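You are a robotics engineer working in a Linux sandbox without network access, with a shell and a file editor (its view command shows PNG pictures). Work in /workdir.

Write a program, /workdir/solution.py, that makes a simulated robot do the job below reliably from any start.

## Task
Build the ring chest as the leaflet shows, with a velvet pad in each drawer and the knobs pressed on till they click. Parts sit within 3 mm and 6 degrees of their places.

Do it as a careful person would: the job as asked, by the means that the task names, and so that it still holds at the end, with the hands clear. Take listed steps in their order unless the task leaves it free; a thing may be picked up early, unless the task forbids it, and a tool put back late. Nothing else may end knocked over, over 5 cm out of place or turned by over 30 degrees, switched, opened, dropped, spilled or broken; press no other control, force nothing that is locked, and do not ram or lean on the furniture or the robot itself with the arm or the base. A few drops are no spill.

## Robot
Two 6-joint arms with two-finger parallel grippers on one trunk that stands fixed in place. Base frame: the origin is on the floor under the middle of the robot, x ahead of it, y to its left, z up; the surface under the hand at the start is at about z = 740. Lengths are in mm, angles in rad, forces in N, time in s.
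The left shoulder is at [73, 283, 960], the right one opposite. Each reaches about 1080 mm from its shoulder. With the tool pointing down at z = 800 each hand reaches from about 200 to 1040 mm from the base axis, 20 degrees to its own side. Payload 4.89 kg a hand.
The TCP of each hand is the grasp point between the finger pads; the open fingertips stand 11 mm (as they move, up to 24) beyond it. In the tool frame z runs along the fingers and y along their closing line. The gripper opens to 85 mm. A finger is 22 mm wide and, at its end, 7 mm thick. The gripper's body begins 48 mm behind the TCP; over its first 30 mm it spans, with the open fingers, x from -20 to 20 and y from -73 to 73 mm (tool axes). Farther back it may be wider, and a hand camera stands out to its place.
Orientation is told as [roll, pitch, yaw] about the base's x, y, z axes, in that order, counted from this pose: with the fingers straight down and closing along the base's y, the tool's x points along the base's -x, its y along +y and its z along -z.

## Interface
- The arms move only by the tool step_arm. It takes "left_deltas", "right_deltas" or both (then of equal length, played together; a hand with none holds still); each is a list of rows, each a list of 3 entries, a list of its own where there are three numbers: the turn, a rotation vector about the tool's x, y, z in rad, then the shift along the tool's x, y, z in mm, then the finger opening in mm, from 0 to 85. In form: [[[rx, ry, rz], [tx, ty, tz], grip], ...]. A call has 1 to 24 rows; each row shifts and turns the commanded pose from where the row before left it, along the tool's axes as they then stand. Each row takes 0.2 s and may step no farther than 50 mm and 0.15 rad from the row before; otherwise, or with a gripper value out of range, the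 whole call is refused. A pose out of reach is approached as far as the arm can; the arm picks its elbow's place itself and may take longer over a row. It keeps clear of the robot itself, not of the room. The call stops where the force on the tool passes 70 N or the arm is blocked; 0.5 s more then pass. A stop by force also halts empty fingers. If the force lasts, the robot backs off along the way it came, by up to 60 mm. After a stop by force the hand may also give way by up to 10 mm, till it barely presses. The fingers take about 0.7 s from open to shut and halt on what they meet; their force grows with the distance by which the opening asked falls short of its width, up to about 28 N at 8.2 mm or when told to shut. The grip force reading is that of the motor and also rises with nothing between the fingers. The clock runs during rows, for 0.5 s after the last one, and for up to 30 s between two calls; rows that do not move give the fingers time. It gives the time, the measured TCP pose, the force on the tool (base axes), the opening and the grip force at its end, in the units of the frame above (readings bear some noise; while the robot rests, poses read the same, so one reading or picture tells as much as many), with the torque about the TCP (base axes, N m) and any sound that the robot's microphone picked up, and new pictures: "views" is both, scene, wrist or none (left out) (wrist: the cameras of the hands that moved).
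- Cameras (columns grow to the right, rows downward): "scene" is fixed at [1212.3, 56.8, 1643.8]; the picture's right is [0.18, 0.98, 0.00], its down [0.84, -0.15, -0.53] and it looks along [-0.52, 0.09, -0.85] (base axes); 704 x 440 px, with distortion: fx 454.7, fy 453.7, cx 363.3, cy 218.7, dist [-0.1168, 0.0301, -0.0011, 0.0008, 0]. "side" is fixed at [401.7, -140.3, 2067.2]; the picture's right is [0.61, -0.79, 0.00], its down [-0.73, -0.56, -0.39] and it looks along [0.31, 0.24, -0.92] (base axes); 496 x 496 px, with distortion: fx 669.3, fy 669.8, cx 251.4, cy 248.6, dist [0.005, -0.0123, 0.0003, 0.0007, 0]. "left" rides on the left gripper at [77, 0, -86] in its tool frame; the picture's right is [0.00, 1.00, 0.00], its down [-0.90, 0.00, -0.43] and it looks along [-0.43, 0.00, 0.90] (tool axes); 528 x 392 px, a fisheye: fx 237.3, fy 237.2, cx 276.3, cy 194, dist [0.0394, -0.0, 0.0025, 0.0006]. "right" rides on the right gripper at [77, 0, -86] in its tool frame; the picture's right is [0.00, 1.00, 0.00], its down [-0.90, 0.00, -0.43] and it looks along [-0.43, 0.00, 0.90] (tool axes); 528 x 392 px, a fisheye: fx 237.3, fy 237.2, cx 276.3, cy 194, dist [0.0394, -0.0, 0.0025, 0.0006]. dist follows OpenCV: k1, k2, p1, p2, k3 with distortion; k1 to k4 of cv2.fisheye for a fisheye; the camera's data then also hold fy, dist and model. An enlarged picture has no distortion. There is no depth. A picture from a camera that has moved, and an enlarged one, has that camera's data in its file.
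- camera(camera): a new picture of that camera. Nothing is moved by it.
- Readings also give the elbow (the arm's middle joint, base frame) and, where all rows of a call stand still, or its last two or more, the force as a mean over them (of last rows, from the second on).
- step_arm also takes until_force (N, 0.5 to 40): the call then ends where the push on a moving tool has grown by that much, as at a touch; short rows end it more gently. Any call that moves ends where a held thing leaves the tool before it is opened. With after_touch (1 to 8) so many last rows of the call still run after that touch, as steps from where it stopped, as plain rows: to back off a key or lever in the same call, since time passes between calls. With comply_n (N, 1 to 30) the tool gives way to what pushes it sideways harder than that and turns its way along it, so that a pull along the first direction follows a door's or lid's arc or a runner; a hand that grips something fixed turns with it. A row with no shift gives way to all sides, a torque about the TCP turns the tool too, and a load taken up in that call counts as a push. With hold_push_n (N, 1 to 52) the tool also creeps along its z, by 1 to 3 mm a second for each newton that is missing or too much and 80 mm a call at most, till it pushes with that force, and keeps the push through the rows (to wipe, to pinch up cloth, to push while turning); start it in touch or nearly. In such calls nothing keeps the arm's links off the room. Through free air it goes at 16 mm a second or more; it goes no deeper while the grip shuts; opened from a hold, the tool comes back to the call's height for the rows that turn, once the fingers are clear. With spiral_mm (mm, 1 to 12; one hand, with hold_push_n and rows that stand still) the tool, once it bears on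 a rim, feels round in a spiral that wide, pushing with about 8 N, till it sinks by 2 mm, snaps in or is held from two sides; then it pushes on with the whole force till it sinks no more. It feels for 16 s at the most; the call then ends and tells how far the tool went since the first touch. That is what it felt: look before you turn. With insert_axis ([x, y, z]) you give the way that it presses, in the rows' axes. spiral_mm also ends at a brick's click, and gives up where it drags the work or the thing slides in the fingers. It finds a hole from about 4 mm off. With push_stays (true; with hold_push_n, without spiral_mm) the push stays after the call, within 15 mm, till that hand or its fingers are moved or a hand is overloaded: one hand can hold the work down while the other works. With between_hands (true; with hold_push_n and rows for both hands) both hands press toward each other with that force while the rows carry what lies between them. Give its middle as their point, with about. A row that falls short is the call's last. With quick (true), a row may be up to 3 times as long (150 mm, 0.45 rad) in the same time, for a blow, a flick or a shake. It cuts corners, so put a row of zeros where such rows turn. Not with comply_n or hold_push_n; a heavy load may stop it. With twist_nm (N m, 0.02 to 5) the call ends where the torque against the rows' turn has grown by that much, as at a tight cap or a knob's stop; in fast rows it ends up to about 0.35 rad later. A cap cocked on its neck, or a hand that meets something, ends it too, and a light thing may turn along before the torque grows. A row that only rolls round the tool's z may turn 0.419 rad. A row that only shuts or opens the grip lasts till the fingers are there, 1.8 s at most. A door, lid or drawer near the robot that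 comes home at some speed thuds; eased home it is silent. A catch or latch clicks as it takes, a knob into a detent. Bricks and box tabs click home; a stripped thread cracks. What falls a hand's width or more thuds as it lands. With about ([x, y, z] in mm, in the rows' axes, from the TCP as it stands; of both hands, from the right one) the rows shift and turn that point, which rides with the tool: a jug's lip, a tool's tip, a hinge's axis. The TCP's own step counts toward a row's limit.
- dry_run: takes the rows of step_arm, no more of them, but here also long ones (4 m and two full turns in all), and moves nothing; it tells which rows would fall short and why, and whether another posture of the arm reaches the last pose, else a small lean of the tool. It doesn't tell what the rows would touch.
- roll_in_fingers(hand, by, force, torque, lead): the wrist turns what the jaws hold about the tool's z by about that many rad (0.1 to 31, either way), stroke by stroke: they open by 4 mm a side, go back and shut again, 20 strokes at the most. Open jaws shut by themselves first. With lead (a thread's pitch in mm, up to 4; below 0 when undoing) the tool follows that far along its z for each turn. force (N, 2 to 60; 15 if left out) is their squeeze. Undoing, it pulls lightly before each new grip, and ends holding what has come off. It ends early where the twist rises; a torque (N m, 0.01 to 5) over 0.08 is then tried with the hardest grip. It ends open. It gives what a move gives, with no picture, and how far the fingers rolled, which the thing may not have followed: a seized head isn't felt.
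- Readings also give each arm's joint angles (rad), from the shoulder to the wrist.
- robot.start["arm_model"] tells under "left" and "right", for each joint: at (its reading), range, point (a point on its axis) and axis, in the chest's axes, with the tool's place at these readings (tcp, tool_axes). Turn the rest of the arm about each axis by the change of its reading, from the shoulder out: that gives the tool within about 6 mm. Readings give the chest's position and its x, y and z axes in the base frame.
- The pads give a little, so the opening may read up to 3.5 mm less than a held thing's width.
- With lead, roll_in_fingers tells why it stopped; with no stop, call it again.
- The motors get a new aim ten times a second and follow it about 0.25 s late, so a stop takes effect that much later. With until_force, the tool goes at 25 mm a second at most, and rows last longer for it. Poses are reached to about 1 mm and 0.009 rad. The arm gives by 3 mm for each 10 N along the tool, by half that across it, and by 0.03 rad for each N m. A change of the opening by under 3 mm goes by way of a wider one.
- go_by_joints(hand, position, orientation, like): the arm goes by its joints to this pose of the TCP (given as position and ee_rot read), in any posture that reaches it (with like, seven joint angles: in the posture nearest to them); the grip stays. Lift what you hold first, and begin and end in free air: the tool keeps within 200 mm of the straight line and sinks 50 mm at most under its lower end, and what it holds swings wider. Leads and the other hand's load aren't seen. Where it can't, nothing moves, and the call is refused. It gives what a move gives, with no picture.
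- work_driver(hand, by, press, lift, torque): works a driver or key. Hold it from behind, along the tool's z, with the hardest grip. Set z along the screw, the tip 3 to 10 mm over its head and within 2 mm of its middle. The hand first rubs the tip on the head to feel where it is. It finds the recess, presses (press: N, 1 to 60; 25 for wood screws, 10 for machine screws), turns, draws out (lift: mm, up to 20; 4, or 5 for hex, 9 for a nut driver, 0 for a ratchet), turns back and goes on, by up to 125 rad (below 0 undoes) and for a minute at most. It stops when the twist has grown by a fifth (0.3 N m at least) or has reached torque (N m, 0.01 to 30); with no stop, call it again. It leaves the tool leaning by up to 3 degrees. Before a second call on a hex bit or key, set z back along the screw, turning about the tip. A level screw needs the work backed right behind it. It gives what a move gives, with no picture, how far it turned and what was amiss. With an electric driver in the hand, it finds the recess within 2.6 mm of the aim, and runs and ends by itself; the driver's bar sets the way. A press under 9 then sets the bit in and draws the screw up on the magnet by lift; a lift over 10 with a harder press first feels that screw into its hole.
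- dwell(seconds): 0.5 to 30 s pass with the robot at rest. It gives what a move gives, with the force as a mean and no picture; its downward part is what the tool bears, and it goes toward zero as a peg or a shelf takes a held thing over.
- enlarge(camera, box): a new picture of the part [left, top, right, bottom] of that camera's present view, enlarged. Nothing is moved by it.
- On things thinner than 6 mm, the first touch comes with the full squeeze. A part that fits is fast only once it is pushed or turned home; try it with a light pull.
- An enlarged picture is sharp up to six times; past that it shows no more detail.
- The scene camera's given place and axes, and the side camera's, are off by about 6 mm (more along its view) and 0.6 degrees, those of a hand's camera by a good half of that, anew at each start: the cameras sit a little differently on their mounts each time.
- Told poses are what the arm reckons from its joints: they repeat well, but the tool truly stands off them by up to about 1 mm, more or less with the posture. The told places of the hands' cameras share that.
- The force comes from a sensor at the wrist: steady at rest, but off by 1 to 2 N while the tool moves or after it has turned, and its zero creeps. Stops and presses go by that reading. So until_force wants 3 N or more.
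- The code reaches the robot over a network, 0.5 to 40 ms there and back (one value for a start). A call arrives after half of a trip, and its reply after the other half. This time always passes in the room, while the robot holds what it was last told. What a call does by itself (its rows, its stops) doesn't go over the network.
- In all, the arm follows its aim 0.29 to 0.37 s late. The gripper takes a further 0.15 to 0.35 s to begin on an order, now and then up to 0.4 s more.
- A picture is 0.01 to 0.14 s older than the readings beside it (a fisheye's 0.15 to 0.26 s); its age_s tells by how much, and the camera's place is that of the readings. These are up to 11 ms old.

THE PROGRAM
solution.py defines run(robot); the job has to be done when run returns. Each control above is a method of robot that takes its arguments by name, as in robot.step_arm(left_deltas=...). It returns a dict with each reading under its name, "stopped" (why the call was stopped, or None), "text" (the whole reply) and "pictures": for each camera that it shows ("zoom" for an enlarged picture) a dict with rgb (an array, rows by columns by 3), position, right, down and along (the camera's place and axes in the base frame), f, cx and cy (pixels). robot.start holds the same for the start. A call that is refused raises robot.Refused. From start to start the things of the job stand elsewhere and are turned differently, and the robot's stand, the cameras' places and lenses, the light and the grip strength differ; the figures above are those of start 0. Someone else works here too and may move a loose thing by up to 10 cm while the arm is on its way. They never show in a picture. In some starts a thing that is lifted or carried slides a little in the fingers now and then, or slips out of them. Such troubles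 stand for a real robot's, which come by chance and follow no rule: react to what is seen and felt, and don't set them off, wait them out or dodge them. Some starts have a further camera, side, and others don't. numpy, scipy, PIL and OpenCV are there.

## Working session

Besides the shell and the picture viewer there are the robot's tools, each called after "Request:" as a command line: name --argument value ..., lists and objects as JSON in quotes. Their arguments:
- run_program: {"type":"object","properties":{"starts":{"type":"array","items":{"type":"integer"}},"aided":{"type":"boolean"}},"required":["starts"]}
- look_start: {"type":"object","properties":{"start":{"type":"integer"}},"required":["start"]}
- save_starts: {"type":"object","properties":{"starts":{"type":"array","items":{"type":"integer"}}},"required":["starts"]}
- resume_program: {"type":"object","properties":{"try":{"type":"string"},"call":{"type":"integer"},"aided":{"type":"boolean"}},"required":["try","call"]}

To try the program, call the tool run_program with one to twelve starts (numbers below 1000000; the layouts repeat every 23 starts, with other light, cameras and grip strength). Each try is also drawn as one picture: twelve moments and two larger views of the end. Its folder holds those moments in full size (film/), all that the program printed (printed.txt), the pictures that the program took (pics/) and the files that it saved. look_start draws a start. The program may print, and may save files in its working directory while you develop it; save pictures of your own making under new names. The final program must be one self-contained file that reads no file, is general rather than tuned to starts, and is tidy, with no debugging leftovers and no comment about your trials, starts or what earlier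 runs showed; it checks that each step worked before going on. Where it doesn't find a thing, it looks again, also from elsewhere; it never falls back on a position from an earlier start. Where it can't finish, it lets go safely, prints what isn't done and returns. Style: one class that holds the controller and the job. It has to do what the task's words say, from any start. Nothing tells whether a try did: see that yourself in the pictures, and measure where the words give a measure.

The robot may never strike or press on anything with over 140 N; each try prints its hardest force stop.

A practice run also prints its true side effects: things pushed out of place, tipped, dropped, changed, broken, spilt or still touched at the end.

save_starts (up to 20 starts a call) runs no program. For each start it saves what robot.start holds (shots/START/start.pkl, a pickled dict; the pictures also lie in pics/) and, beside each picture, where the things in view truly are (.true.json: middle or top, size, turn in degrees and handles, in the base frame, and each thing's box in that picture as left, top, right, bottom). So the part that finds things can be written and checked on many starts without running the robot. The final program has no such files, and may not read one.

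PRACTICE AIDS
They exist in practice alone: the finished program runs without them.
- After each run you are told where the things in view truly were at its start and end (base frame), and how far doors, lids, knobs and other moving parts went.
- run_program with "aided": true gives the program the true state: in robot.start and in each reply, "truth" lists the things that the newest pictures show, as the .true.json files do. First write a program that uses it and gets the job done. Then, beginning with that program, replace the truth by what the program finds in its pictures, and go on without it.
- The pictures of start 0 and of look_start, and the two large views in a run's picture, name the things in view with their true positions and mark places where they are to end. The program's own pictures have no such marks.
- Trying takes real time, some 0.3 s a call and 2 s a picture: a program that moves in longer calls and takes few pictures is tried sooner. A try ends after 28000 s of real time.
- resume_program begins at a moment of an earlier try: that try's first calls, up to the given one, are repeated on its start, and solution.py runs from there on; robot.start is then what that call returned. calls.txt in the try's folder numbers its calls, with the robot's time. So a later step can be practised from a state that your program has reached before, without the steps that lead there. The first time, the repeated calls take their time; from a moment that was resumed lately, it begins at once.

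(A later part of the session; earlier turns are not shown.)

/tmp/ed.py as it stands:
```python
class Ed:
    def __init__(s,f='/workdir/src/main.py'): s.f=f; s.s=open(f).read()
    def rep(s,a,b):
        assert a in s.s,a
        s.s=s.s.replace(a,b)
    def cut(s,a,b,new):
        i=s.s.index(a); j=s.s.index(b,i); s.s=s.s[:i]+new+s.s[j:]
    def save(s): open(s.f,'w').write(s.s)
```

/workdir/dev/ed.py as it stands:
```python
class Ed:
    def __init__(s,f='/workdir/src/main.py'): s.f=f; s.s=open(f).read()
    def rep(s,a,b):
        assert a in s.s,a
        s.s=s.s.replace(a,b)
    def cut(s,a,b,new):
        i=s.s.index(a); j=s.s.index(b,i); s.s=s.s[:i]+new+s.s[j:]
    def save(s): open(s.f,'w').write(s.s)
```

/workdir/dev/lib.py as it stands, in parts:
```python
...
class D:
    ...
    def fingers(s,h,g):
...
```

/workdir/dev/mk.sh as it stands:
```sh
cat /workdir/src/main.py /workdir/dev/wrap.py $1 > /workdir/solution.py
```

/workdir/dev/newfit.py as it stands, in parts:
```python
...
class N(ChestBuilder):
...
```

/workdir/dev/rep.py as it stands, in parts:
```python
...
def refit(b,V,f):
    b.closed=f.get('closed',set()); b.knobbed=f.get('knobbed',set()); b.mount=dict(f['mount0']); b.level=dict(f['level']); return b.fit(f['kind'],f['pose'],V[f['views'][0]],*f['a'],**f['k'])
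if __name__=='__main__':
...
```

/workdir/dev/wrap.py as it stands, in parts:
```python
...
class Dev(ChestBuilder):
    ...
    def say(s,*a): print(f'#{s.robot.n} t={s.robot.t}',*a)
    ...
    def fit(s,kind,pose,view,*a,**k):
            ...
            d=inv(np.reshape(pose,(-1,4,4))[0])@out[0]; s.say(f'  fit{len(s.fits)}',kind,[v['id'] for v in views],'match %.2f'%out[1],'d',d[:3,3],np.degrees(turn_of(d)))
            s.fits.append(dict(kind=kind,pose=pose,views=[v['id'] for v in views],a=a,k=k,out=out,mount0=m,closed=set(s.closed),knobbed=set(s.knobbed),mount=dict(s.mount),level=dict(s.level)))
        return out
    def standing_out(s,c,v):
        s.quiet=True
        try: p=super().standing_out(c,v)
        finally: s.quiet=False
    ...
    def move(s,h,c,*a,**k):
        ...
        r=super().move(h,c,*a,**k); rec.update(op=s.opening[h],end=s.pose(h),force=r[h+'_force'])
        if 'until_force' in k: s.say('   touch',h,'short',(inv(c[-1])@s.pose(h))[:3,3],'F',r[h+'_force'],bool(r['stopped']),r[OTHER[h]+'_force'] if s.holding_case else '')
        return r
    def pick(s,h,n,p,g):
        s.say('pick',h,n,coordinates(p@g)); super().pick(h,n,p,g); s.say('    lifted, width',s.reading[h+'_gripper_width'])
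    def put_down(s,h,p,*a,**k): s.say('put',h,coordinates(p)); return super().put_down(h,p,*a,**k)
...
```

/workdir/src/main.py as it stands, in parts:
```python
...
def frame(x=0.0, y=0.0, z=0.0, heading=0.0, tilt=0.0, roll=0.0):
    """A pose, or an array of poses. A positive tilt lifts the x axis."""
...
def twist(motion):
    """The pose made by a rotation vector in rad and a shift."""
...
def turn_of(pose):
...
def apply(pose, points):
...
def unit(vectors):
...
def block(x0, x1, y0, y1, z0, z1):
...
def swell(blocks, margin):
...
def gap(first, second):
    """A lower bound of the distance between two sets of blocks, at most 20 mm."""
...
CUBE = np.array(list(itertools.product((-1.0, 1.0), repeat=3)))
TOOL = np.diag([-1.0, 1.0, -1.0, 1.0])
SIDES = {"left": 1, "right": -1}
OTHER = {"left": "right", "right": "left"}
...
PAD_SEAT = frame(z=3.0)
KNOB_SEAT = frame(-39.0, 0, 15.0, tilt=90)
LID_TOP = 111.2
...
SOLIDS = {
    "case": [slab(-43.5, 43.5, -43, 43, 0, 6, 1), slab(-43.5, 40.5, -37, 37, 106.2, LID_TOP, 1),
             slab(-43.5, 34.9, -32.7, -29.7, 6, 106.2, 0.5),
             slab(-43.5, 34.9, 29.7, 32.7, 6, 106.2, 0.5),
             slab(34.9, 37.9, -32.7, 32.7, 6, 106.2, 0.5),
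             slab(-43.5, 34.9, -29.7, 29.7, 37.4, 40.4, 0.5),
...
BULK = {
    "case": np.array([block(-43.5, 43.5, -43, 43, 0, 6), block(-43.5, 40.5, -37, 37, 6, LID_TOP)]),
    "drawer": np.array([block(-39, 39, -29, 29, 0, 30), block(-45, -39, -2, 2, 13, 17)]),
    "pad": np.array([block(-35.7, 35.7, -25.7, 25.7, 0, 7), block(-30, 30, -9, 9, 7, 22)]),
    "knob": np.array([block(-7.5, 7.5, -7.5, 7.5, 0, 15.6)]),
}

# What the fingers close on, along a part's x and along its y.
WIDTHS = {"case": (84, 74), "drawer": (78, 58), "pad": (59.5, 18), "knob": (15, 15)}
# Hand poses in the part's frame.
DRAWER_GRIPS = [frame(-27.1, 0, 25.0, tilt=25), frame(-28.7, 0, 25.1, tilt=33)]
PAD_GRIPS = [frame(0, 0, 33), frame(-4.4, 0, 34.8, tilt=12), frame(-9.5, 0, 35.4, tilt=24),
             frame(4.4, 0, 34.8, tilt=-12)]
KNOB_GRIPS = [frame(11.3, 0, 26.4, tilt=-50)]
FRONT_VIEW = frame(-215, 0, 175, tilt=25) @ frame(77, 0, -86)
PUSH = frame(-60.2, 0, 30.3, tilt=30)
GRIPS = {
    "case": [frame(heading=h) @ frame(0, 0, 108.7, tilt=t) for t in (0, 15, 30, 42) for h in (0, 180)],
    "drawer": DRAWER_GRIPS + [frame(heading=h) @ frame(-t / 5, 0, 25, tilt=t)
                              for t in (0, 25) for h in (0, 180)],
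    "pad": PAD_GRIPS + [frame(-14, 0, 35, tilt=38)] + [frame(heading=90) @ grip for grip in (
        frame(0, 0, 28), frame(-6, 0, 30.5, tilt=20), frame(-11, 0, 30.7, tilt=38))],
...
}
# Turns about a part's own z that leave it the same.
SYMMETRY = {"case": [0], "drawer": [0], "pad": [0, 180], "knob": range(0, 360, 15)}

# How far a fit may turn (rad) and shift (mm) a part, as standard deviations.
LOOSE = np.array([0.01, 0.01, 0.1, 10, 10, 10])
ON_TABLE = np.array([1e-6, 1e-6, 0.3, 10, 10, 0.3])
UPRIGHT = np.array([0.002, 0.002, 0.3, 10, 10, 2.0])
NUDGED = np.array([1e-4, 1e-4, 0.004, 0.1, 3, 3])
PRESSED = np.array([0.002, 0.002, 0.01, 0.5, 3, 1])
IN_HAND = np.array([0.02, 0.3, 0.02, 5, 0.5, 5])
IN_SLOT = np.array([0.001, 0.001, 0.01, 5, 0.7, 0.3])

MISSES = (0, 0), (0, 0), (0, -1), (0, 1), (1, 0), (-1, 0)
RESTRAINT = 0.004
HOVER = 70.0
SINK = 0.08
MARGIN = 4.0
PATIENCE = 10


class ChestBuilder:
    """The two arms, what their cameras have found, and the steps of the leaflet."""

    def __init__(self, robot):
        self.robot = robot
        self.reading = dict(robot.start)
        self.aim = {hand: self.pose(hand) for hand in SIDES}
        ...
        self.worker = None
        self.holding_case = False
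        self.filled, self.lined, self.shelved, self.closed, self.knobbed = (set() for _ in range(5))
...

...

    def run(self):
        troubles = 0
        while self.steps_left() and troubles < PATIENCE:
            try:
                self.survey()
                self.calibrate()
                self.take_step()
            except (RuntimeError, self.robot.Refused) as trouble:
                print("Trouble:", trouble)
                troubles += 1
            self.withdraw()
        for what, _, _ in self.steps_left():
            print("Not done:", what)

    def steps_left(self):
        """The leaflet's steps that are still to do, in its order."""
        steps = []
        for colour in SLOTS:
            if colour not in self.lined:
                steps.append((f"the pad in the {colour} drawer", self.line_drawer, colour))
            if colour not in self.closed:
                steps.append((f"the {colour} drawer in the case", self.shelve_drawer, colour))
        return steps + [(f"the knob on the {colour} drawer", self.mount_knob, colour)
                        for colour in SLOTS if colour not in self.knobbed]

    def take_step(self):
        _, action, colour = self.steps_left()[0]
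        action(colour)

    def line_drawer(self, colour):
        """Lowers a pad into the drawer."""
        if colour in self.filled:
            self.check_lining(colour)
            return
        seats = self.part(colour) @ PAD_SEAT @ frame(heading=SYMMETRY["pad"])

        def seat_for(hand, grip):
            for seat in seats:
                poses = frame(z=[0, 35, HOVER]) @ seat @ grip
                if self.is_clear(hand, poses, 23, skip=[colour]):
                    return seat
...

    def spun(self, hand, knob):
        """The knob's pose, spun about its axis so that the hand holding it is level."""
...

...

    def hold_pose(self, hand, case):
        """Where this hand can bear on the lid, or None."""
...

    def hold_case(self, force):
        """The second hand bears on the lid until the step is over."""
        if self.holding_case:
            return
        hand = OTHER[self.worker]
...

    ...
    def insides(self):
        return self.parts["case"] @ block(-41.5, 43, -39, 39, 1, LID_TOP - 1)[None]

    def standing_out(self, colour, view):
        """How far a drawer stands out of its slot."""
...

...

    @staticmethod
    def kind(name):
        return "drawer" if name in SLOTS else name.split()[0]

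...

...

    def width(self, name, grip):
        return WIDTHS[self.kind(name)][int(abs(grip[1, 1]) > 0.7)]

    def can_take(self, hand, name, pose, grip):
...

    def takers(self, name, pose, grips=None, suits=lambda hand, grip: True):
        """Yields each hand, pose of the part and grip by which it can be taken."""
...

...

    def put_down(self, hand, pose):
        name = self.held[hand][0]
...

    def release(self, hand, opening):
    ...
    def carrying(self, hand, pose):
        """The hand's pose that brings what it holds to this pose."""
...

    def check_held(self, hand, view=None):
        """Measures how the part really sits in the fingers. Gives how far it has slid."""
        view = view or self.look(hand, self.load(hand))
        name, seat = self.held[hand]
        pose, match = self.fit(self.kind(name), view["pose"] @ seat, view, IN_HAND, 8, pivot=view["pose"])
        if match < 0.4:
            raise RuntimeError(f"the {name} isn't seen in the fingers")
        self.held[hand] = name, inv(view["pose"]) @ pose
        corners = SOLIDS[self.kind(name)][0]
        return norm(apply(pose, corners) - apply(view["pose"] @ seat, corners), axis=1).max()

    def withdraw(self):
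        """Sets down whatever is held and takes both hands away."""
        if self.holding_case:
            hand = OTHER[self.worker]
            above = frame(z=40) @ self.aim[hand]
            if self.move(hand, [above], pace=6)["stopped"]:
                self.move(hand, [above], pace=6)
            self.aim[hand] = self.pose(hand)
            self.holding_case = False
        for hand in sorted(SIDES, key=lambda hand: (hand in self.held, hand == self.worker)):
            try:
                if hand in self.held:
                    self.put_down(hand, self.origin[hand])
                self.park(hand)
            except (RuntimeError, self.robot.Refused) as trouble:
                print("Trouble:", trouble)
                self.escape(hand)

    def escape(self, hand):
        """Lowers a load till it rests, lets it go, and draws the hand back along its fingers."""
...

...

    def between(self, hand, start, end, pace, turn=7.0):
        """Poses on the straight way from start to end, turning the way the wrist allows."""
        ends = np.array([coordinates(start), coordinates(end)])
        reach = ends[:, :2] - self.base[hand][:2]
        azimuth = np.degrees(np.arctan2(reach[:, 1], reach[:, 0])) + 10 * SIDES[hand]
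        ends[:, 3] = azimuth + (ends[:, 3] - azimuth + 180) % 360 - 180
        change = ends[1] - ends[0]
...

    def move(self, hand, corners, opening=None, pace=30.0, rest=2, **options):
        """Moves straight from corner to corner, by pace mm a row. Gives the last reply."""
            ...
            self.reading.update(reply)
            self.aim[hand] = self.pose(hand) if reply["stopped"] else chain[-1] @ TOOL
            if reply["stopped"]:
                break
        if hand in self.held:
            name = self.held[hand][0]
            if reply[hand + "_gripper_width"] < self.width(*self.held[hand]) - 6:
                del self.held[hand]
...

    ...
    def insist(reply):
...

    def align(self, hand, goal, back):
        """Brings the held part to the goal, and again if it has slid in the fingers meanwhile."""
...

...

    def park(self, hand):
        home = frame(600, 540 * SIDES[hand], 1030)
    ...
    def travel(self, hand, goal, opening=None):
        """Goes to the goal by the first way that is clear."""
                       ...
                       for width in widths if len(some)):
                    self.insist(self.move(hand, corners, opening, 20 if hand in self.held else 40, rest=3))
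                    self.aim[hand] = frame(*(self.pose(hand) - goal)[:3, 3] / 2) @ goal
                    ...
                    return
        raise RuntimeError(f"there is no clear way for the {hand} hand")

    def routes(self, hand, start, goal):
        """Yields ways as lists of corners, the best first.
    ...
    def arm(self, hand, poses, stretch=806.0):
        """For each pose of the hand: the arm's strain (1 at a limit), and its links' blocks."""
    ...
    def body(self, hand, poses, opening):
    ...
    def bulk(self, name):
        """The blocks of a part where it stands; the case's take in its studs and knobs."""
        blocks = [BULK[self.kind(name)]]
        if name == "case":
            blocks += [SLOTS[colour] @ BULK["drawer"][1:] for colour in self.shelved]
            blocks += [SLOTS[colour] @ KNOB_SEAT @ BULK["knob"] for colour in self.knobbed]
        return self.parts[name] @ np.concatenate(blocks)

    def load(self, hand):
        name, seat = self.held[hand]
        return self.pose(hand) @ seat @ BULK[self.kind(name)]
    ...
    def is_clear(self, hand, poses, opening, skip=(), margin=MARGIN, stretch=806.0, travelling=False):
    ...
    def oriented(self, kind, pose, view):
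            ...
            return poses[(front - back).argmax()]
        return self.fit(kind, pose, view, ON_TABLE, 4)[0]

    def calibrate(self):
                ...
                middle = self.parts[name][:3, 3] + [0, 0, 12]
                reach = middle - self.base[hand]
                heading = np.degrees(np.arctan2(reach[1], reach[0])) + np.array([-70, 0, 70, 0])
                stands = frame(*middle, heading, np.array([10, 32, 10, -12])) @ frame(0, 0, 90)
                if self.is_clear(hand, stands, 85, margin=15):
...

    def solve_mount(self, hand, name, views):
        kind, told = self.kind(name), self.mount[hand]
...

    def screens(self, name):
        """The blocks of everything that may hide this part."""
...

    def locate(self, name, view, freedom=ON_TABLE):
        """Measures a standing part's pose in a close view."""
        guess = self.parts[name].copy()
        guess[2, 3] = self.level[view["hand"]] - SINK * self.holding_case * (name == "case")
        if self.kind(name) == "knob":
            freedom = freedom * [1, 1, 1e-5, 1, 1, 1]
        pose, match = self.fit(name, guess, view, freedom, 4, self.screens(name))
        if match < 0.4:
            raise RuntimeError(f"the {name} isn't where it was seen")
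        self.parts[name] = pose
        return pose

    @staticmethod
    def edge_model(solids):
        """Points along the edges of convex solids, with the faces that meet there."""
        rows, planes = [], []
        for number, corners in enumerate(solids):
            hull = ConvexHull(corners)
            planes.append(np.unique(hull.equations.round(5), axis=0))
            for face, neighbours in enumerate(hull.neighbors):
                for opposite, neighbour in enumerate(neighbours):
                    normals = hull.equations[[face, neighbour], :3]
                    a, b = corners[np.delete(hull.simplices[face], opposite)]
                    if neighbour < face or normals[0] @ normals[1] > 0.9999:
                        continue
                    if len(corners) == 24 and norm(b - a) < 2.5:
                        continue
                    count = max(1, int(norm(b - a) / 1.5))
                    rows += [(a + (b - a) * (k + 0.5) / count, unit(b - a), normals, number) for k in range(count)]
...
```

```bash
cd /workdir && python3 - <<'E'
import sys; sys.path[:0]=['dev']
from ed import Ed
e=Ed()
e.cut("    def run(self):","    def spun(",'''    def run(self):
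        troubles = 0
        while self.steps_left() and troubles < PATIENCE:
            try:
                self.survey()
                self.calibrate()
                self.take_step()
            except (RuntimeError, self.robot.Refused) as trouble:
                print("Trouble:", trouble)
                troubles += 1
            self.withdraw()
        for what, _, _ in self.steps_left():
            print("Not done:", what)

    def steps_left(self):
        """The leaflet's steps that are still to do, in its order."""
        steps = []
        for colour in SLOTS:
            if colour not in self.lined:
                steps.append((f"the pad in the {colour} drawer", self.line_drawer, colour))
            if colour not in self.closed:
                steps.append((f"the {colour} drawer in the case", self.shelve_drawer, colour))
        return steps + [(f"the knob on the {colour} drawer", self.mount_knob, colour)
                        for colour in SLOTS if colour not in self.knobbed]

    def take_step(self):
        if self.worker is None:
            side = sum(self.parts[colour][1, 3] for colour in SLOTS if colour in self.parts)
            self.worker = "left" if side >= 0 else "right"
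        _, action, colour = self.steps_left()[0]
        action(colour)

    def line_drawer(self, colour):
        """Lowers a pad into the drawer."""
        if colour in self.filled:
            self.check_lining(colour)
            return

        def seats(hand, grip):
            for seat in PAD_SEAT @ frame(heading=SYMMETRY["pad"]):
                poses = frame(z=[0, 35, HOVER]) @ self.part(colour) @ seat @ grip
                if self.is_clear(hand, poses, 23, skip=[colour]):
                    yield seat

        def suits(hand, grip):
            return bool(list(seats(hand, grip)))

        self.make_way(lambda: any(suits(hand, grip) for hand in SIDES for grip in PAD_GRIPS), [colour])
        hand = self.fetch(self.loose("pad", self.parts[colour]), PAD_GRIPS, suits)
        seat = next(seats(hand, inv(self.held[hand][1])), None)
        if seat is None:
            raise RuntimeError("the pad can't be brought to the drawer")
        for beyond in (45, 25, 0):
            stand = self.carrying(hand, self.parts[colour] @ seat @ frame(beyond, 0, 42))
            if self.is_clear(hand, stand[None], 23, margin=8, travelling=True):
                break
        self.travel(hand, stand)
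        view = self.look(hand, self.bulk(colour), self.load(hand))
        self.check_held(hand, view)
        seat = self.locate(colour, view) @ seat
        self.align(hand, seat @ frame(z=32), [0, 0, 4], 0.8)
        self.move(hand, [frame(z=-33) @ self.aim[hand]], pace=4, until_force=4)
        height = (inv(seat) @ self.pose(hand) @ self.held[hand][1])[2, 3]
        if height > 9:
            self.move(hand, [frame(z=42 - height) @ self.aim[hand]])
            raise RuntimeError(f"the pad stopped {height:.0f} mm above the drawer's floor")
        self.release(hand, 23)
        self.move(hand, [frame(z=HOVER) @ self.aim[hand]])
        self.filled.add(colour)
        self.check_lining(colour, hand)

    def check_lining(self, colour, hand=None):
        """Looks whether the pad lies flat on the drawer's floor."""
        if hand is None:
            self.make_way(lambda: any(self.takers(colour)))
            hand, pose, grip = next(self.takers(colour))
            self.park(OTHER[hand])
            self.travel(hand, pose @ grip @ frame(z=HOVER), 85)
        view = self.look(hand, self.bulk(colour))
        drawer = self.locate(colour, view)
        if self.fit("pad", drawer @ PAD_SEAT, view, IN_DRAWER, 1.5, drawer @ WALLS)[1] < 0.5:
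            raise RuntimeError(f"the pad doesn't lie flat in the {colour} drawer")
        self.lined.add(colour)

    def shelve_drawer(self, colour):
        """Slides the drawer into its slot and pushes it home."""
        self.arrange_case()
        if colour not in self.shelved:
            self.insert_drawer(colour)
            self.push_home(colour, 35)
        self.close_drawers()

    def insert_drawer(self, colour):
        """Carries the drawer more than half way into its slot, and lets it go."""
        self.look_at_front()
        hand = self.fetch([colour], DRAWER_GRIPS, lambda taker, grip: taker == self.worker)
        self.travel(hand, self.carrying(hand, self.slot(colour) @ frame(-92, 0, 1)))
        self.hold_case(LIGHT_HOLD)
        for miss in MISSES:
            view = self.look(hand, self.load(hand), self.bulk("case"))
            self.check_held(hand, view)
            inward = self.locate("case", view, NUDGED)[:3, 0]
            slot = self.slot(colour) @ frame(z=0.55)
            self.align(hand, slot @ frame(-82, *0.6 * miss), -5 * inward, 0.4)
            ahead = frame(*47 * inward) @ self.aim[hand]
            self.move(hand, [ahead], pace=2.2, until_force=5)
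            if norm(self.pose(hand)[:3, 3] - ahead[:3, 3]) < 4:
                break
            self.move(hand, [frame(*-57 * inward) @ ahead], pace=8, rest=3)
        else:
            raise RuntimeError(f"the {colour} drawer meets something on its way in")
        self.release(hand, 68)
        self.shelved.add(colour)
        self.move(hand, [frame(*-50 * inward) @ frame(z=15) @ self.aim[hand]])

    def push_home(self, colour, proud):
        """Pushes the drawer's front with the fingertips, one on each side of the stud."""
        before, home, after = self.slot(colour) @ frame([-proud - 24, 3, -30]) @ PUSH
        self.travel(self.worker, before, 26)
        self.hold_case(LIGHT_HOLD)
        self.move(self.worker, [home], pace=4, until_force=5)
        self.move(self.worker, [after])

    def close_drawers(self):
        """Looks whether the drawers are home with their knobs on, and pushes in any that isn't."""
        for _ in range(5):
            view = self.look_at_front()
            for colour in reversed([colour for colour in SLOTS if colour in self.shelved]):
                self.closed.discard(colour)
                proud = self.standing_out(colour, view)
                if proud > 1.8:
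                    self.push_home(colour, proud)
                    break
                self.closed.add(colour)
            else:
                return
        raise RuntimeError("a drawer doesn't go home")

    def standing_out(self, colour, view):
        """How far a drawer stands out of its slot. Also notes whether it has its knob."""
        home = self.slot(colour)
        insides = self.insides()
        drawer, match = self.fit(colour, home @ frame(-np.arange(0, 42, 4)), view, IN_SLOT, 2.5, insides)
        if match < 0.4:
            raise RuntimeError(f"the {colour} drawer isn't seen in its slot")
        if self.fit("knob", drawer @ KNOB_SEAT, view, ON_STUD, 1, insides)[1] < 0.55:
            self.knobbed.discard(colour)
        return -(inv(home) @ drawer)[0, 3]

    def mount_knob(self, colour):
        """Presses a knob on the drawer's stud while the other hand holds the case down."""
        self.arrange_case()
        self.close_drawers()
        knobs = self.loose("knob", self.parts["case"])
        hand = self.fetch(knobs, KNOB_GRIPS, lambda taker, grip: taker == self.worker)
        for miss in MISSES:
            self.travel(hand, self.carrying(hand, self.slot(colour) @ KNOB_SEAT @ frame(24, 0, 18)))
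            self.hold_case(FIRM_HOLD)
            view = self.look(hand, self.bulk("case"))
            inward = self.locate("case", view, NUDGED)[:3, 0]
            drawer, match = self.fit(colour, self.slot(colour), view, IN_SLOT / 4, 1, self.insides())
            if match < 0.4:
                raise RuntimeError(f"the stud of the {colour} drawer isn't seen")
            self.check_held(hand)
            self.align(hand, self.spun(hand, drawer @ KNOB_SEAT @ frame(*miss, 9)), -4 * inward, 0.5)
            pressed = frame(*14 * inward) @ self.aim[hand]
            if "snap" in self.move(hand, [pressed], pace=2, until_force=9)["text"]:
                break
            self.move(hand, [frame(*-23 * inward) @ pressed], pace=6)
        else:
            raise RuntimeError(f"the knob doesn't click on the {colour} drawer")
        self.release(hand, 26)
        self.move(hand, [frame(*-25 * inward) @ self.aim[hand]], pace=10)
        self.knobbed.add(colour)
        self.closed.discard(colour)
        self.close_drawers()

''')
e.cut("    def hold_pose(","    def width(",'''    def slot(self, colour):
        """A drawer's place in the case, whose walls give a little under the second hand."""
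        return self.part("case") @ frame(z=-GIVE * self.hold * SLOTS[colour][2, 3]) @ SLOTS[colour]

    def insides(self):
        return self.parts["case"] @ block(-41.5, 43, -39, 39, 1, LID_TOP - 3)[None]

    def hold_pose(self):
        """Where the second hand can bear on the lid, or None."""
        hand, case = OTHER[self.worker], self.parts["case"]
        lid = (case @ frame(z=LID_TOP))[:3, 3]
        press = self.slot("pink") @ KNOB_SEAT @ frame([0, 24], 0, [0, 18]) @ KNOB_GRIPS[0]
        for tilt, turn in itertools.product((0, 12, 24), (0, 40, -40)):
            heading = self.bearing(hand, lid) + turn * SIDES[hand]
            pose = frame(*lid, heading) @ frame(z=11 * np.sin(np.radians(tilt)), tilt=tilt) @ frame(z=23.5)
            poses = frame(z=[-10, 25]) @ pose
            if (self.is_clear(hand, poses, 30, skip=["case"]) and
                    gap(self.body(hand, poses, 30), self.body(self.worker, press, 15)) >= 20):
                return pose
        return None

    def hold_case(self, force):
        """The second hand bears on the lid, so that the light case doesn't slide away."""
        if self.hold:
            return
        hand, pose = OTHER[self.worker], self.hold_pose()
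        if pose is None:
            raise RuntimeError("the second hand can't reach the case")
        self.travel(hand, frame(z=12) @ pose, 30)
        self.hold = force
        self.move(hand, [frame(z=-2) @ pose], pace=3, until_force=4)
        down = -(pose @ TOOL)[2, :3]
        self.move(hand, [], rest=15, hold_push_n=force, push_stays=True, insert_axis=down.tolist())
        if abs(self.pose(hand)[2, 3] - pose[2, 3]) > 9:
            raise RuntimeError("the lid wasn't felt under the fingers")

    def leave_case(self):
        """Takes the second hand off the lid."""
        if self.hold:
            hand = OTHER[self.worker]
            above = frame(z=40) @ self.pose(hand)
            if self.move(hand, [above], pace=6)["stopped"]:
                self.move(hand, [above], pace=6)
            self.aim[hand] = self.pose(hand)
            self.hold = 0

    def is_workable(self, margin=MARGIN):
        """Whether the hands could do the rest of the job with the case standing as it does."""
        case = self.part("case")
        if self.inland(apply(case @ FORECOURT, CUBE)).min() < margin:
            return False
        if gap(case @ FORECOURT, self.others("case")) < margin:
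            return False
        for slot in case @ np.array(list(SLOTS.values())):
            poses = np.concatenate([slot @ frame([-95, -30]) @ DRAWER_GRIPS[0],
                                    slot @ KNOB_SEAT @ frame([0, 24], 0, [0, 18]) @ KNOB_GRIPS[0]])
            if not self.is_clear(self.worker, poses, 58, ["case"], margin, stretch=800 - margin):
                return False
        return (self.is_clear(self.worker, case @ FRONT_VIEW[None], 85, skip=["case"])
                and self.hold_pose() is not None)

    def arrange_case(self):
        self.make_way(self.is_workable, ["case"])

    def case_sites(self):
        """Yields sites where both hands can work at the case, those that block fewest parts first."""
        def within_reach():
            return sum(any(self.takers(name, DRAWER_GRIPS if name in SLOTS else None))
                       for name in self.parts if name != "case")

        case, spots = self.parts["case"], self.spots(20)
        headings = SIDES[self.worker] * np.arange(-75, 16, 15)
        sites = frame(spots[:, :1], spots[:, 1:], case[2, 3], headings).reshape(-1, 4, 4)
        cost = norm(sites[:, :2, 3] - case[:2, 3], axis=1) + np.tile(abs(abs(headings) - 30), len(spots))
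        most, worse = self.supposing("case", AWAY, within_reach), []
        for site in sites[np.argsort(cost)]:
            if self.supposing("case", site, lambda: self.is_workable(15)):
                if all(self.supposing("case", near, within_reach) == most for near in NEARBY @ site):
                    yield site
                else:
                    worse.append(site)
        yield from worse

    def look_at_front(self):
        self.leave_case()
        self.park(OTHER[self.worker])
        case = self.parts["case"]
        self.travel(self.worker, case @ FRONT_VIEW, 85)
        view = self.look(self.worker, self.bulk("case"), case @ block(-85, 0, -30, 30, 6, 36)[None])
        self.locate("case", view, UPRIGHT)
        return view

    # ------------------------------------------------------------------ handling

    @staticmethod
    def kind(name):
        return "drawer" if name in SLOTS else name.split()[0]

    def part(self, name):
        if name not in self.parts:
            raise RuntimeError(f"the {name} part isn't to be seen")
        return self.parts[name]

    def loose(self, kind, pose):
        """The loose parts of a kind, the nearest to this pose first."""
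        names = [name for name in self.parts if self.kind(name) == kind]
        if not names:
            raise RuntimeError(f"no loose {kind} is to be seen")
        return sorted(names, key=lambda name: norm(self.parts[name][:3, 3] - pose[:3, 3]))

''')
e.cut("    def takers(","    def put_down(",'''    def takers(self, name, grips=None, suits=lambda hand, grip: True):
        """Yields each hand, pose of the part and grip by which it can be taken."""
        kind, pose = self.kind(name), self.part(name)
        poses = pose @ frame(heading=SYMMETRY[kind])
        if self.has_fallen(name):
            if grips:
                return
            lying = pose[2, 2] > -0.5
            poses, grips = pose[None] if lying else poses, [LYING_GRIP if lying else UPTURNED_GRIP]
        for grip, hand in itertools.product(grips or GRIPS[kind], SIDES):
            if suits(hand, grip):
                strain = self.arm(hand, poses @ grip)[0]
                for turned in poses[np.argsort(strain)[:(strain < 1).sum()]]:
                    if self.can_take(hand, name, turned, grip):
                        yield hand, turned, grip

    def has_fallen(self, name):
        return self.parts[name][2, 2] < 0.5

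    def fetch(self, names, grips, suits):
        """Picks up one of these parts in a way that suits, making that possible first."""
        def ways(*wishes):
            return ((name, *way) for name in names for way in self.takers(name, *wishes))

        for _ in range(3):
            self.make_way(lambda: any(ways()))
            self.make_way(lambda: any(ways(grips, suits)), names)
            name, hand, pose, grip = next(ways(grips, suits))
            if self.pick(hand, name, pose, grip):
                return hand
        raise RuntimeError(f"the {name} keeps falling over")

    def supposing(self, name, pose, question):
        """Answers the question as if the part stood at this pose."""
        real, self.parts[name] = self.parts[name], pose
        answer = question()
        self.parts[name] = real
        return answer

    def make_way(self, is_good, names=()):
        """Moves parts until is_good() holds: one of these, or one that is in the way."""
        for _ in range(7):
            if is_good():
                return
            blockers = [name for name in list(self.parts)
                        if name not in names and self.supposing(name, AWAY, is_good)]
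            if not any(self.shift(name, is_good)
                       for name in sorted([*names, *blockers], key=lambda name: name == "case")):
                break
        raise RuntimeError("there is no room for the next move")

    def shift(self, name, is_good):
        """Moves the part to the nearest place where is_good() holds. Tells whether it tried.

        A fallen knob is turned a quarter turn nearer to standing instead.
        """
        ways = {(hand, grip.tobytes()): (hand, pose, grip)
                for hand, pose, grip in reversed(list(self.takers(name)))}
        if not ways:
            return False
        ways = list(ways.values())[::-1]
        fallen = self.has_fallen(name)
        rest, leave = RIGHTING[int(self.parts[name][2, 2] < -0.5)] if fallen else (np.eye(4), None)
        for spot in self.case_sites() if name == "case" else self.resting_places(name, ways[0][1]):
            spot = spot @ rest
            for hand, pose, grip in ways:
                if self.can_take(hand, name, spot, leave if fallen else grip):
                    break
            else:
                continue
            if fallen or all(self.supposing(name, near, is_good) for near in NEARBY @ spot):
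                if self.pick(hand, name, pose, grip):
                    if fallen:
                        self.held[hand] = name, inv(leave)
                    self.put_down(hand, spot)
                    self.park(OTHER[self.worker])
                return True
        return False

    def resting_places(self, name, pose):
        """Yields upright poses on the free table, the nearest to this pose first."""
        spots, others = self.spots(30), self.others(name)
        if "case" in self.parts:
            others = np.concatenate([others, self.parts["case"] @ FORECOURT[None]])
        heading = np.degrees(np.arctan2(-pose[0, 1], pose[1, 1]))
        for x, y in spots[np.argsort(norm(spots - pose[:2, 3], axis=1))]:
            for turn in (0, 45, -45, 90, -90, 135, -135, 180):
                spot = frame(x, y, self.level[self.worker], heading + turn)
                if gap(spot @ BULK[self.kind(name)], others) >= 20:
                    yield spot

    def pick(self, hand, name, pose, grip):
        """Takes the part and lifts it a little, unless it turns out to rest in another way."""
        width = self.width(name, grip)
        self.park(OTHER[hand])
        self.parts[name] = pose
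        self.travel(hand, pose @ grip @ frame(z=HOVER), width + 11)
        if self.kind(name) == "knob":
            found = self.locate_knob(name, self.look(hand, swell(self.bulk(name), 8)))
        else:
            found = self.locate(name, self.look(hand, self.bulk(name)))
        if norm(turn_of(inv(pose) @ found)) > 0.35:
            return False
        self.move(hand, [found @ grip @ frame(z=25)], rest=0)
        if self.move(hand, [found @ grip], pace=5, until_force=8)["stopped"]:
            self.move(hand, [found @ grip @ frame(z=HOVER)])
            raise RuntimeError(f"the fingers met something on their way to the {name}")
        self.grip(hand, width - SQUEEZE[self.kind(name)])
        felt = self.reading[hand + "_gripper_width"]
        if not -3.5 < felt - width < 2:
            self.grip(hand, width + 11)
            self.move(hand, [self.aim[hand] @ frame(z=HOVER)])
            raise RuntimeError(f"the fingers closed to {felt:.0f} mm on the {name}")
        self.held[hand], self.origin[hand] = (name, inv(grip)), found
        del self.parts[name]
        self.insist(self.move(hand, [frame(z=8) @ self.aim[hand]], pace=4))
        return True

''')
e.cut("    def check_held(","    def escape(",'''    def check_held(self, hand, view=None):
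        """Measures how the part really sits in the fingers. Gives how far it has slid."""
        view = view or self.look(hand, self.load(hand))
        name, seat = self.held[hand]
        kind, before = self.kind(name), view["pose"] @ seat
        if kind == "knob":
            guesses, freedom, reach = before @ frame([0, -3, 3, -6, 6]), IN_HAND * [1, 0.2, 1, 1, 1, 1], 3
        else:
            guesses, freedom, reach = frame(z=[0, -5]) @ before, IN_HAND, 7
        pose, match = self.fit(kind, guesses, view, freedom, reach, pivot=view["pose"])
        if match < 0.4:
            raise RuntimeError(f"the {name} isn't seen in the fingers")
        self.held[hand] = name, inv(view["pose"]) @ pose
        return norm(apply(pose, SOLIDS[kind][0]) - apply(before, SOLIDS[kind][0]), axis=1).max()

    def withdraw(self):
        """Sets down whatever is held and takes both hands away."""
        self.leave_case()
        for hand in sorted(SIDES, key=lambda hand: (hand in self.held, hand == self.worker)):
            try:
                if hand in self.held:
                    self.put_down(hand, self.origin[hand])
                self.park(hand)
            except (RuntimeError, self.robot.Refused) as trouble:
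                print("Trouble:", trouble)
                self.escape(hand)

''')
e.rep('''            self.aim[hand] = self.pose(hand) if reply["stopped"] else chain[-1] @ TOOL
            if reply["stopped"]:
                break
''','''            start, self.aim[hand] = self.aim[hand], chain[-1] @ TOOL
            if reply["stopped"]:
                way = unit((self.aim[hand] - start)[:3, 3])
                reached = frame(*way * (way @ (self.pose(hand) - start)[:3, 3])) @ start
                self.aim[hand] = reached if "row's line" in reply["stopped"] else self.pose(hand)
                break
''')
e.rep("self.width(*self.held[hand]) - 6:","self.width(*self.held[hand]) - 3.5:")
e.cut("    def align(","    def park(",'''    def align(self, hand, goal, back, tolerance):
        """Brings the held part to the goal, and again if it has slid in the fingers meanwhile."""
        for _ in range(4):
            self.settle(hand, goal, back, tolerance)
            if self.check_held(hand) < 0.4 + tolerance:
                return

    def settle(self, hand, goal, back, tolerance):
        """Closes in on the goal. Each try comes the same way from back, as the joints stick."""
        aim = self.carrying(hand, goal)
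        corners = apply(BULK[self.kind(self.held[hand][0])][0], CUBE)
        for tries in range(9):
            lead = frame(*back) @ aim
            swing = lead @ frame(0, 2.5, 0, 0.8, 0.8, -0.8)
            self.insist(self.move(hand, [swing, lead, aim], pace=5, rest=4))
            pose = self.pose(hand) @ self.held[hand][1]
            aside = np.cross(apply(goal, corners) - apply(pose, corners), unit(np.array(back)))
            if norm(aside, axis=1).max() < tolerance + 0.04 * tries:
                return
            error = inv(pose) @ goal
            aim = goal @ twist(0.7 * np.r_[turn_of(error), error[:3, 3]]) @ inv(goal) @ aim

''')
e.cut("                    self.insist(self.move(hand, corners, opening","        raise RuntimeError(f\"there is no clear way",'''                    self.follow(hand, corners, opening)
                    return
''')
e.rep("    def routes(self",'''    def follow(self, hand, corners, opening):
        """Goes along the corners. What the arm was told drifts, so that is reckoned anew."""
        goal = corners[-1]
        for way in (corners, [goal]):
            self.insist(self.move(hand, way, opening, 20 if hand in self.held else 40, rest=3))
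            error = inv(goal) @ self.pose(hand)
            if norm(error[:3, 3]) < 3:
                self.aim[hand] = goal @ twist([*turn_of(error) / 4, *error[:3, 3] / 2])
                return
            self.aim[hand] = self.pose(hand)
        raise RuntimeError(f"the {hand} hand fell short of its goal")

    def routes(self''')
e.rep("    def between(self",'''    def bearing(self, hand, point):
        """The heading from the arm's base to the point."""
        reach = point - self.base[hand]
        return np.degrees(np.arctan2(reach[1], reach[0]))

    def between(self''')
e.rep('''        reach = ends[:, :2] - self.base[hand][:2]
        azimuth = np.degrees(np.arctan2(reach[:, 1], reach[:, 0])) + 10 * SIDES[hand]
''','''        azimuth = np.array([self.bearing(hand, place) for place in ends[:, :3]]) + 10 * SIDES[hand]
''')
e.rep('''                reach = middle - self.base[hand]
                heading = np.degrees(np.arctan2(reach[1], reach[0])) + np.array([-70, 0, 70, 0])
''','''                heading = self.bearing(hand, middle) + np.array([-70, 0, 70, 0])
''')
e.cut('''        if name == "case":
            pieces += [apply(SLOTS''',"    def screens(",'''        if name == "case":
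            pieces = [piece * [1, 1, 1 - GIVE * self.hold] for piece in pieces]
            for colour in self.closed.intersection(self.shelved):
                pieces += [apply(lowered(colour, self.hold), piece) for piece in self.solids(colour)]
        return pieces

''')
e.rep("for colour in self.closed.intersection(self.shelved):","for colour in sorted(self.closed):")
e.rep('''return self.part("case") @ frame(z=-GIVE * self.hold * SLOTS[colour][2, 3]) @ SLOTS[colour]''','''return self.part("case") @ lowered(colour, self.hold)''')
e.rep('''"""A drawer's place in the case, whose walls give a little under the second hand."""\n        return self.part''','''return self.part''')
e.rep('''

class ChestBuilder:''','''

def lowered(colour, force):
    """A drawer's place in the case, whose walls give a little under a force on the lid."""
    return frame(z=-GIVE * force * SLOTS[colour][2, 3]) @ SLOTS[colour]


class ChestBuilder:''')
e.rep("        if self.holding_case:\n            blocks.append","        if self.hold:\n            blocks.append")
e.rep("self.holding_case = False","self.hold = 0")
e.cut("    def locate(self","    @staticmethod\n    def edge_model",'''    def locate(self, name, view, freedom=ON_TABLE):
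        """Measures a standing part's pose in a close view."""
        guess = self.parts[name].copy()
        guess[2, 3] = self.level[view["hand"]]
        guesses = guess @ frame([0, 5]) if self.hold and name == "case" else guess
        pose, match = self.fit(name, guesses, view, freedom, 5, self.screens(name))
        if match < 0.4:
            raise RuntimeError(f"the {name} isn't where it was seen")
        self.parts[name] = pose
        return pose

    def locate_knob(self, name, view):
        """Measures a loose knob's pose, whether it stands, lies or is upside down."""
        pose, screens = self.parts[name], self.screens(name)
        x, y = (pose @ frame(z=10.5))[:2, 3]
        place = frame(x, y, self.level[view["hand"]], np.degrees(np.arctan2(-pose[0, 1], pose[1, 1])))
        around = frame([0, 4, -4, 0, 0], [0, 0, 0, 4, -4]) @ place
        fits = [self.fit("knob", around, view, UNTURNED, 4, screens)]
        if fits[0][1] < 0.9 or self.has_fallen(name):
            fits.append(self.fit("knob", around @ UPTURNED, view, UNTURNED, 4, screens))
            lying = around[:, None] @ frame(heading=range(0, 360, 30)) @ LYING
            fits.append(self.fit("knob", lying, view, ON_TABLE, 4, screens, place))
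        self.parts[name], match = max(fits, key=lambda fit: fit[1])
        if match < 0.75:
            raise RuntimeError(f"the {name} isn't where it was seen")
        return self.parts[name]

''')
e.cut("# How far a fit may turn","\n\ndef lowered",'''# How far a fit may turn (rad) and shift (mm) a part, as standard deviations.
LOOSE = np.array([0.01, 0.01, 0.1, 10, 10, 10])
ON_TABLE = np.array([1e-6, 1e-6, 0.3, 10, 10, 0.3])
UNTURNED = np.array([1e-6, 1e-6, 1e-6, 10, 10, 0.3])
UPRIGHT = np.array([0.002, 0.002, 0.3, 10, 10, 2.0])
NUDGED = np.array([1e-4, 1e-4, 0.006, 3, 3, 1])
IN_HAND = np.array([0.006, 0.3, 0.006, 5, 0.3, 5])
IN_DRAWER = np.array([0.01, 0.01, 0.01, 0.5, 0.5, 0.4])
IN_SLOT = np.array([0.001, 0.001, 0.01, 5, 0.7, 0.3])
ON_STUD = np.array([0.001, 0.001, 0.001, 0.5, 0.5, 0.5])
RESTRAINT = 0.004

# Sideways offsets in mm for one try after another at a slot or a stud.
MISSES = np.array([(0, 0), (0, 0), (0, 1), (0, -1), (1, 0), (-1, 0)])
NEARBY = frame([0, 8, -8, 0, 0], [0, 0, 0, 8, -8])
AWAY = frame(5000)
HOVER = 70.0
MARGIN = 4.0
# The second hand's force on the lid in N, and the share of its height that the case gives per N.
LIGHT_HOLD, FIRM_HOLD = 9, 16
GIVE = 0.0013
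PATIENCE = 12
''')
e.rep('''# Hand poses in the part's frame.
''','''# How much narrower they are told to close. The case would be dented by their full force.
SQUEEZE = {"case": 5, "drawer": 10, "pad": 10, "knob": 10}
# Hand poses in the part's frame.
''')
e.rep('''# Turns about a part's own z''','''# A fallen knob's poses over the place of its head, and the grips that take it there.
LYING = frame(z=7.5, tilt=90) @ frame(z=-10.5)
UPTURNED = frame(z=15.55, roll=180)
LYING_GRIP = inv(LYING) @ frame(0, 0, 4.3, tilt=12) @ frame(z=24)
UPTURNED_GRIP = inv(UPTURNED) @ frame(-7, 0, 11.5, tilt=-60) @ frame(z=24)
# How each of the two is to rest next, and the grip from which it drops so.
RIGHTING = [(frame(), frame(-5.7, 0, 12.3, tilt=-64) @ frame(z=24)),
            (LYING, inv(LYING) @ frame(-6.5, 0, 7.5, tilt=30) @ frame(z=24))]
# Turns about a part's own z''')
e.rep('''
# What the fingers close on''','''WALLS = np.array([block(-39, -36.5, -29, 29, 0, 30), block(36.5, 39, -29, 29, 0, 30),
                  block(-39, 39, -29, -26.5, 0, 30), block(-39, 39, 26.5, 29, 0, 30)])
FORECOURT = block(-140, 45, -48, 48, 0, 110)

# What the fingers close on''')
e.rep('''        return self.fit(kind, pose, view, ON_TABLE, 4)[0]''','''        return self.fit(kind, pose, view, UNTURNED if kind == "knob" else ON_TABLE, 4)[0]''')
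e.save()
e=Ed('dev/wrap.py')
e.cut("    def standing_out","    def solve_mount","""    def standing_out(s,c,v):
        p=super().standing_out(c,v); s.say('  proud %.1f'%p,c); return p
""")
e.rep("super().pick(h,n,p,g); s.say('    lifted, width',s.reading[h+'_gripper_width'])","r=super().pick(h,n,p,g); s.say('    lifted, width',s.reading[h+'_gripper_width'],r); return r")
e.rep("s.holding_case","s.hold"); e.rep("mount0=m,","mount0=m,hold=s.hold,")
e.save()
e=Ed('dev/rep.py'); e.rep("b.closed=f.get('closed',set());","b.hold=f.get('hold',0); b.closed=f.get('closed',set());"); e.save()
E
grep -n "holding_case\|SINK\|PRESSED\|nearest(\|relay" src/main.py; cat dev/mock.py
```

```text
import sys,pickle,time; sys.path[:0]=['src','dev']
import main
from main import *
from col import truth
np.set_printoptions(precision=0,suppress=True,linewidth=160)
class R:
    Refused=ZeroDivisionError
    def step_arm(s,until_force=None,hold_push_n=0,push_stays=0,insert_axis=0,**k):
        b=s.b; h='left' if 'left_deltas' in k else 'right'; M=b.aim[h]@TOOL; s.calls+=1
        for rv,t,g in k[h+'_deltas']:
            assert norm(rv)<=.15 and norm(t)<=50,(rv,t); M=M@twist(np.r_[rv,t]); s.rows+=1
        M=M@TOOL
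        if h in b.held: g=max(g,b.width(*b.held[h]))
        elif s.closing: g=s.closing
        return {h+'_position':M[:3,3],h+'_ee_rot':Rotation.from_matrix(M[:3,:3]).as_euler('xyz'),h+'_gripper_width':g,'stopped':'touch' if b.holding_case and until_force and h!=b.worker else None,'text':'snap',h+'_force':[0,0,0]}
class M(ChestBuilder):
    def survey(s): pass
    def calibrate(s): pass
    def look(s,h,*a): return dict(hand=h)
    def locate(s,n,v,*a,**k): return s.parts[n]
    def check_held(s,*a): return 0
    def check_lining(s,c,*a): s.lined.add(c)
    def standing_out(s,c,v): return 0
    def fit(s,k,p,*a): return p,1
    def pick(s,h,n,p,g):
        s.o+=f' {n[0]}{h[0].upper()}'; s.robot.closing=s.width(n,g); super().pick(h,n,p,g); s.robot.closing=0
    def put_down(s,h,p):
        s.o+=f'->{coordinates(p)[[0,1,3]]}'; super().put_down(h,p)
    def routes(s,h,a,b):
        for c in super().routes(h,a,b):
            s.low=max(x[2,3] for x in c)-max(a[2,3],b[2,3]); yield c
    def travel(s,h,*a,**k):
        super().travel(h,*a,**k)
        if h in s.held and s.low>1: s.o+=f'^{s.low:.0f}'
    def run(s):
        try:
            while s.steps_left(): s.take_step(); s.withdraw()
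        except RuntimeError as e: s.o+=f' !!{s.steps_left()[0][0]}: {e}'
    def escape(s,h): s.o+=' !!ESC'
def make(s,rng=None):
    r=R(); r.start=pickle.load(open(f'shots/{s}/start.pkl','rb')); b=M(r); r.b=b; r.calls=r.rows=r.closing=0; b.o=''
    b.table=ConvexHull([[613,-560],[613,690],[1090,690],[1090,-560]]).equations
    cols=list(np.random.default_rng(s).permutation(list(SLOTS))); cols=[str(c) for c in cols]; n=0
    for t in truth(s):
        p=frame(*t['centre'][:2],740,t['yaw']+90); k=t['name'].split()[-1]; n+=1
        if k=='case': b.parts['case']=p
        elif k=='drawer': b.parts[cols.pop()]=p@frame(3)
        else: b.parts[f'{k} {n}']=p
    X=[1000,1025,1032,1034,981,1055,1080,1019,1033,1053,1014,1005,1047,1015,1063,1033,1028,1043,1020,1022,1022,1060,1038][s]
    Y=[227,153,288,255,89,-30,171,141,153,118,12,260,180,66,220,-13,59,0,141,275,-77,150,157][s]
    A=[-5,11,-8,-6,7,0,-8,-1,-4,4,-2,0,0,4,5,4,-10,2,-1,9,-3,3,-9][s]
    b.leaflet=frame(X+9,Y,740,A)@frame(tilt=-30)@block(-5,150,-235,235,-10,330)[None]
    return b
if __name__=='__main__':
  main.print=lambda *a:None
  for s in map(int,sys.argv[1:]) if sys.argv[1:] else range(23):
    b=make(s); t=time.time(); b.withdraw(); b.run(); print(s,f'{time.time()-t:.0f}s {b.robot.calls}c {b.robot.rows}r',b.o)
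```

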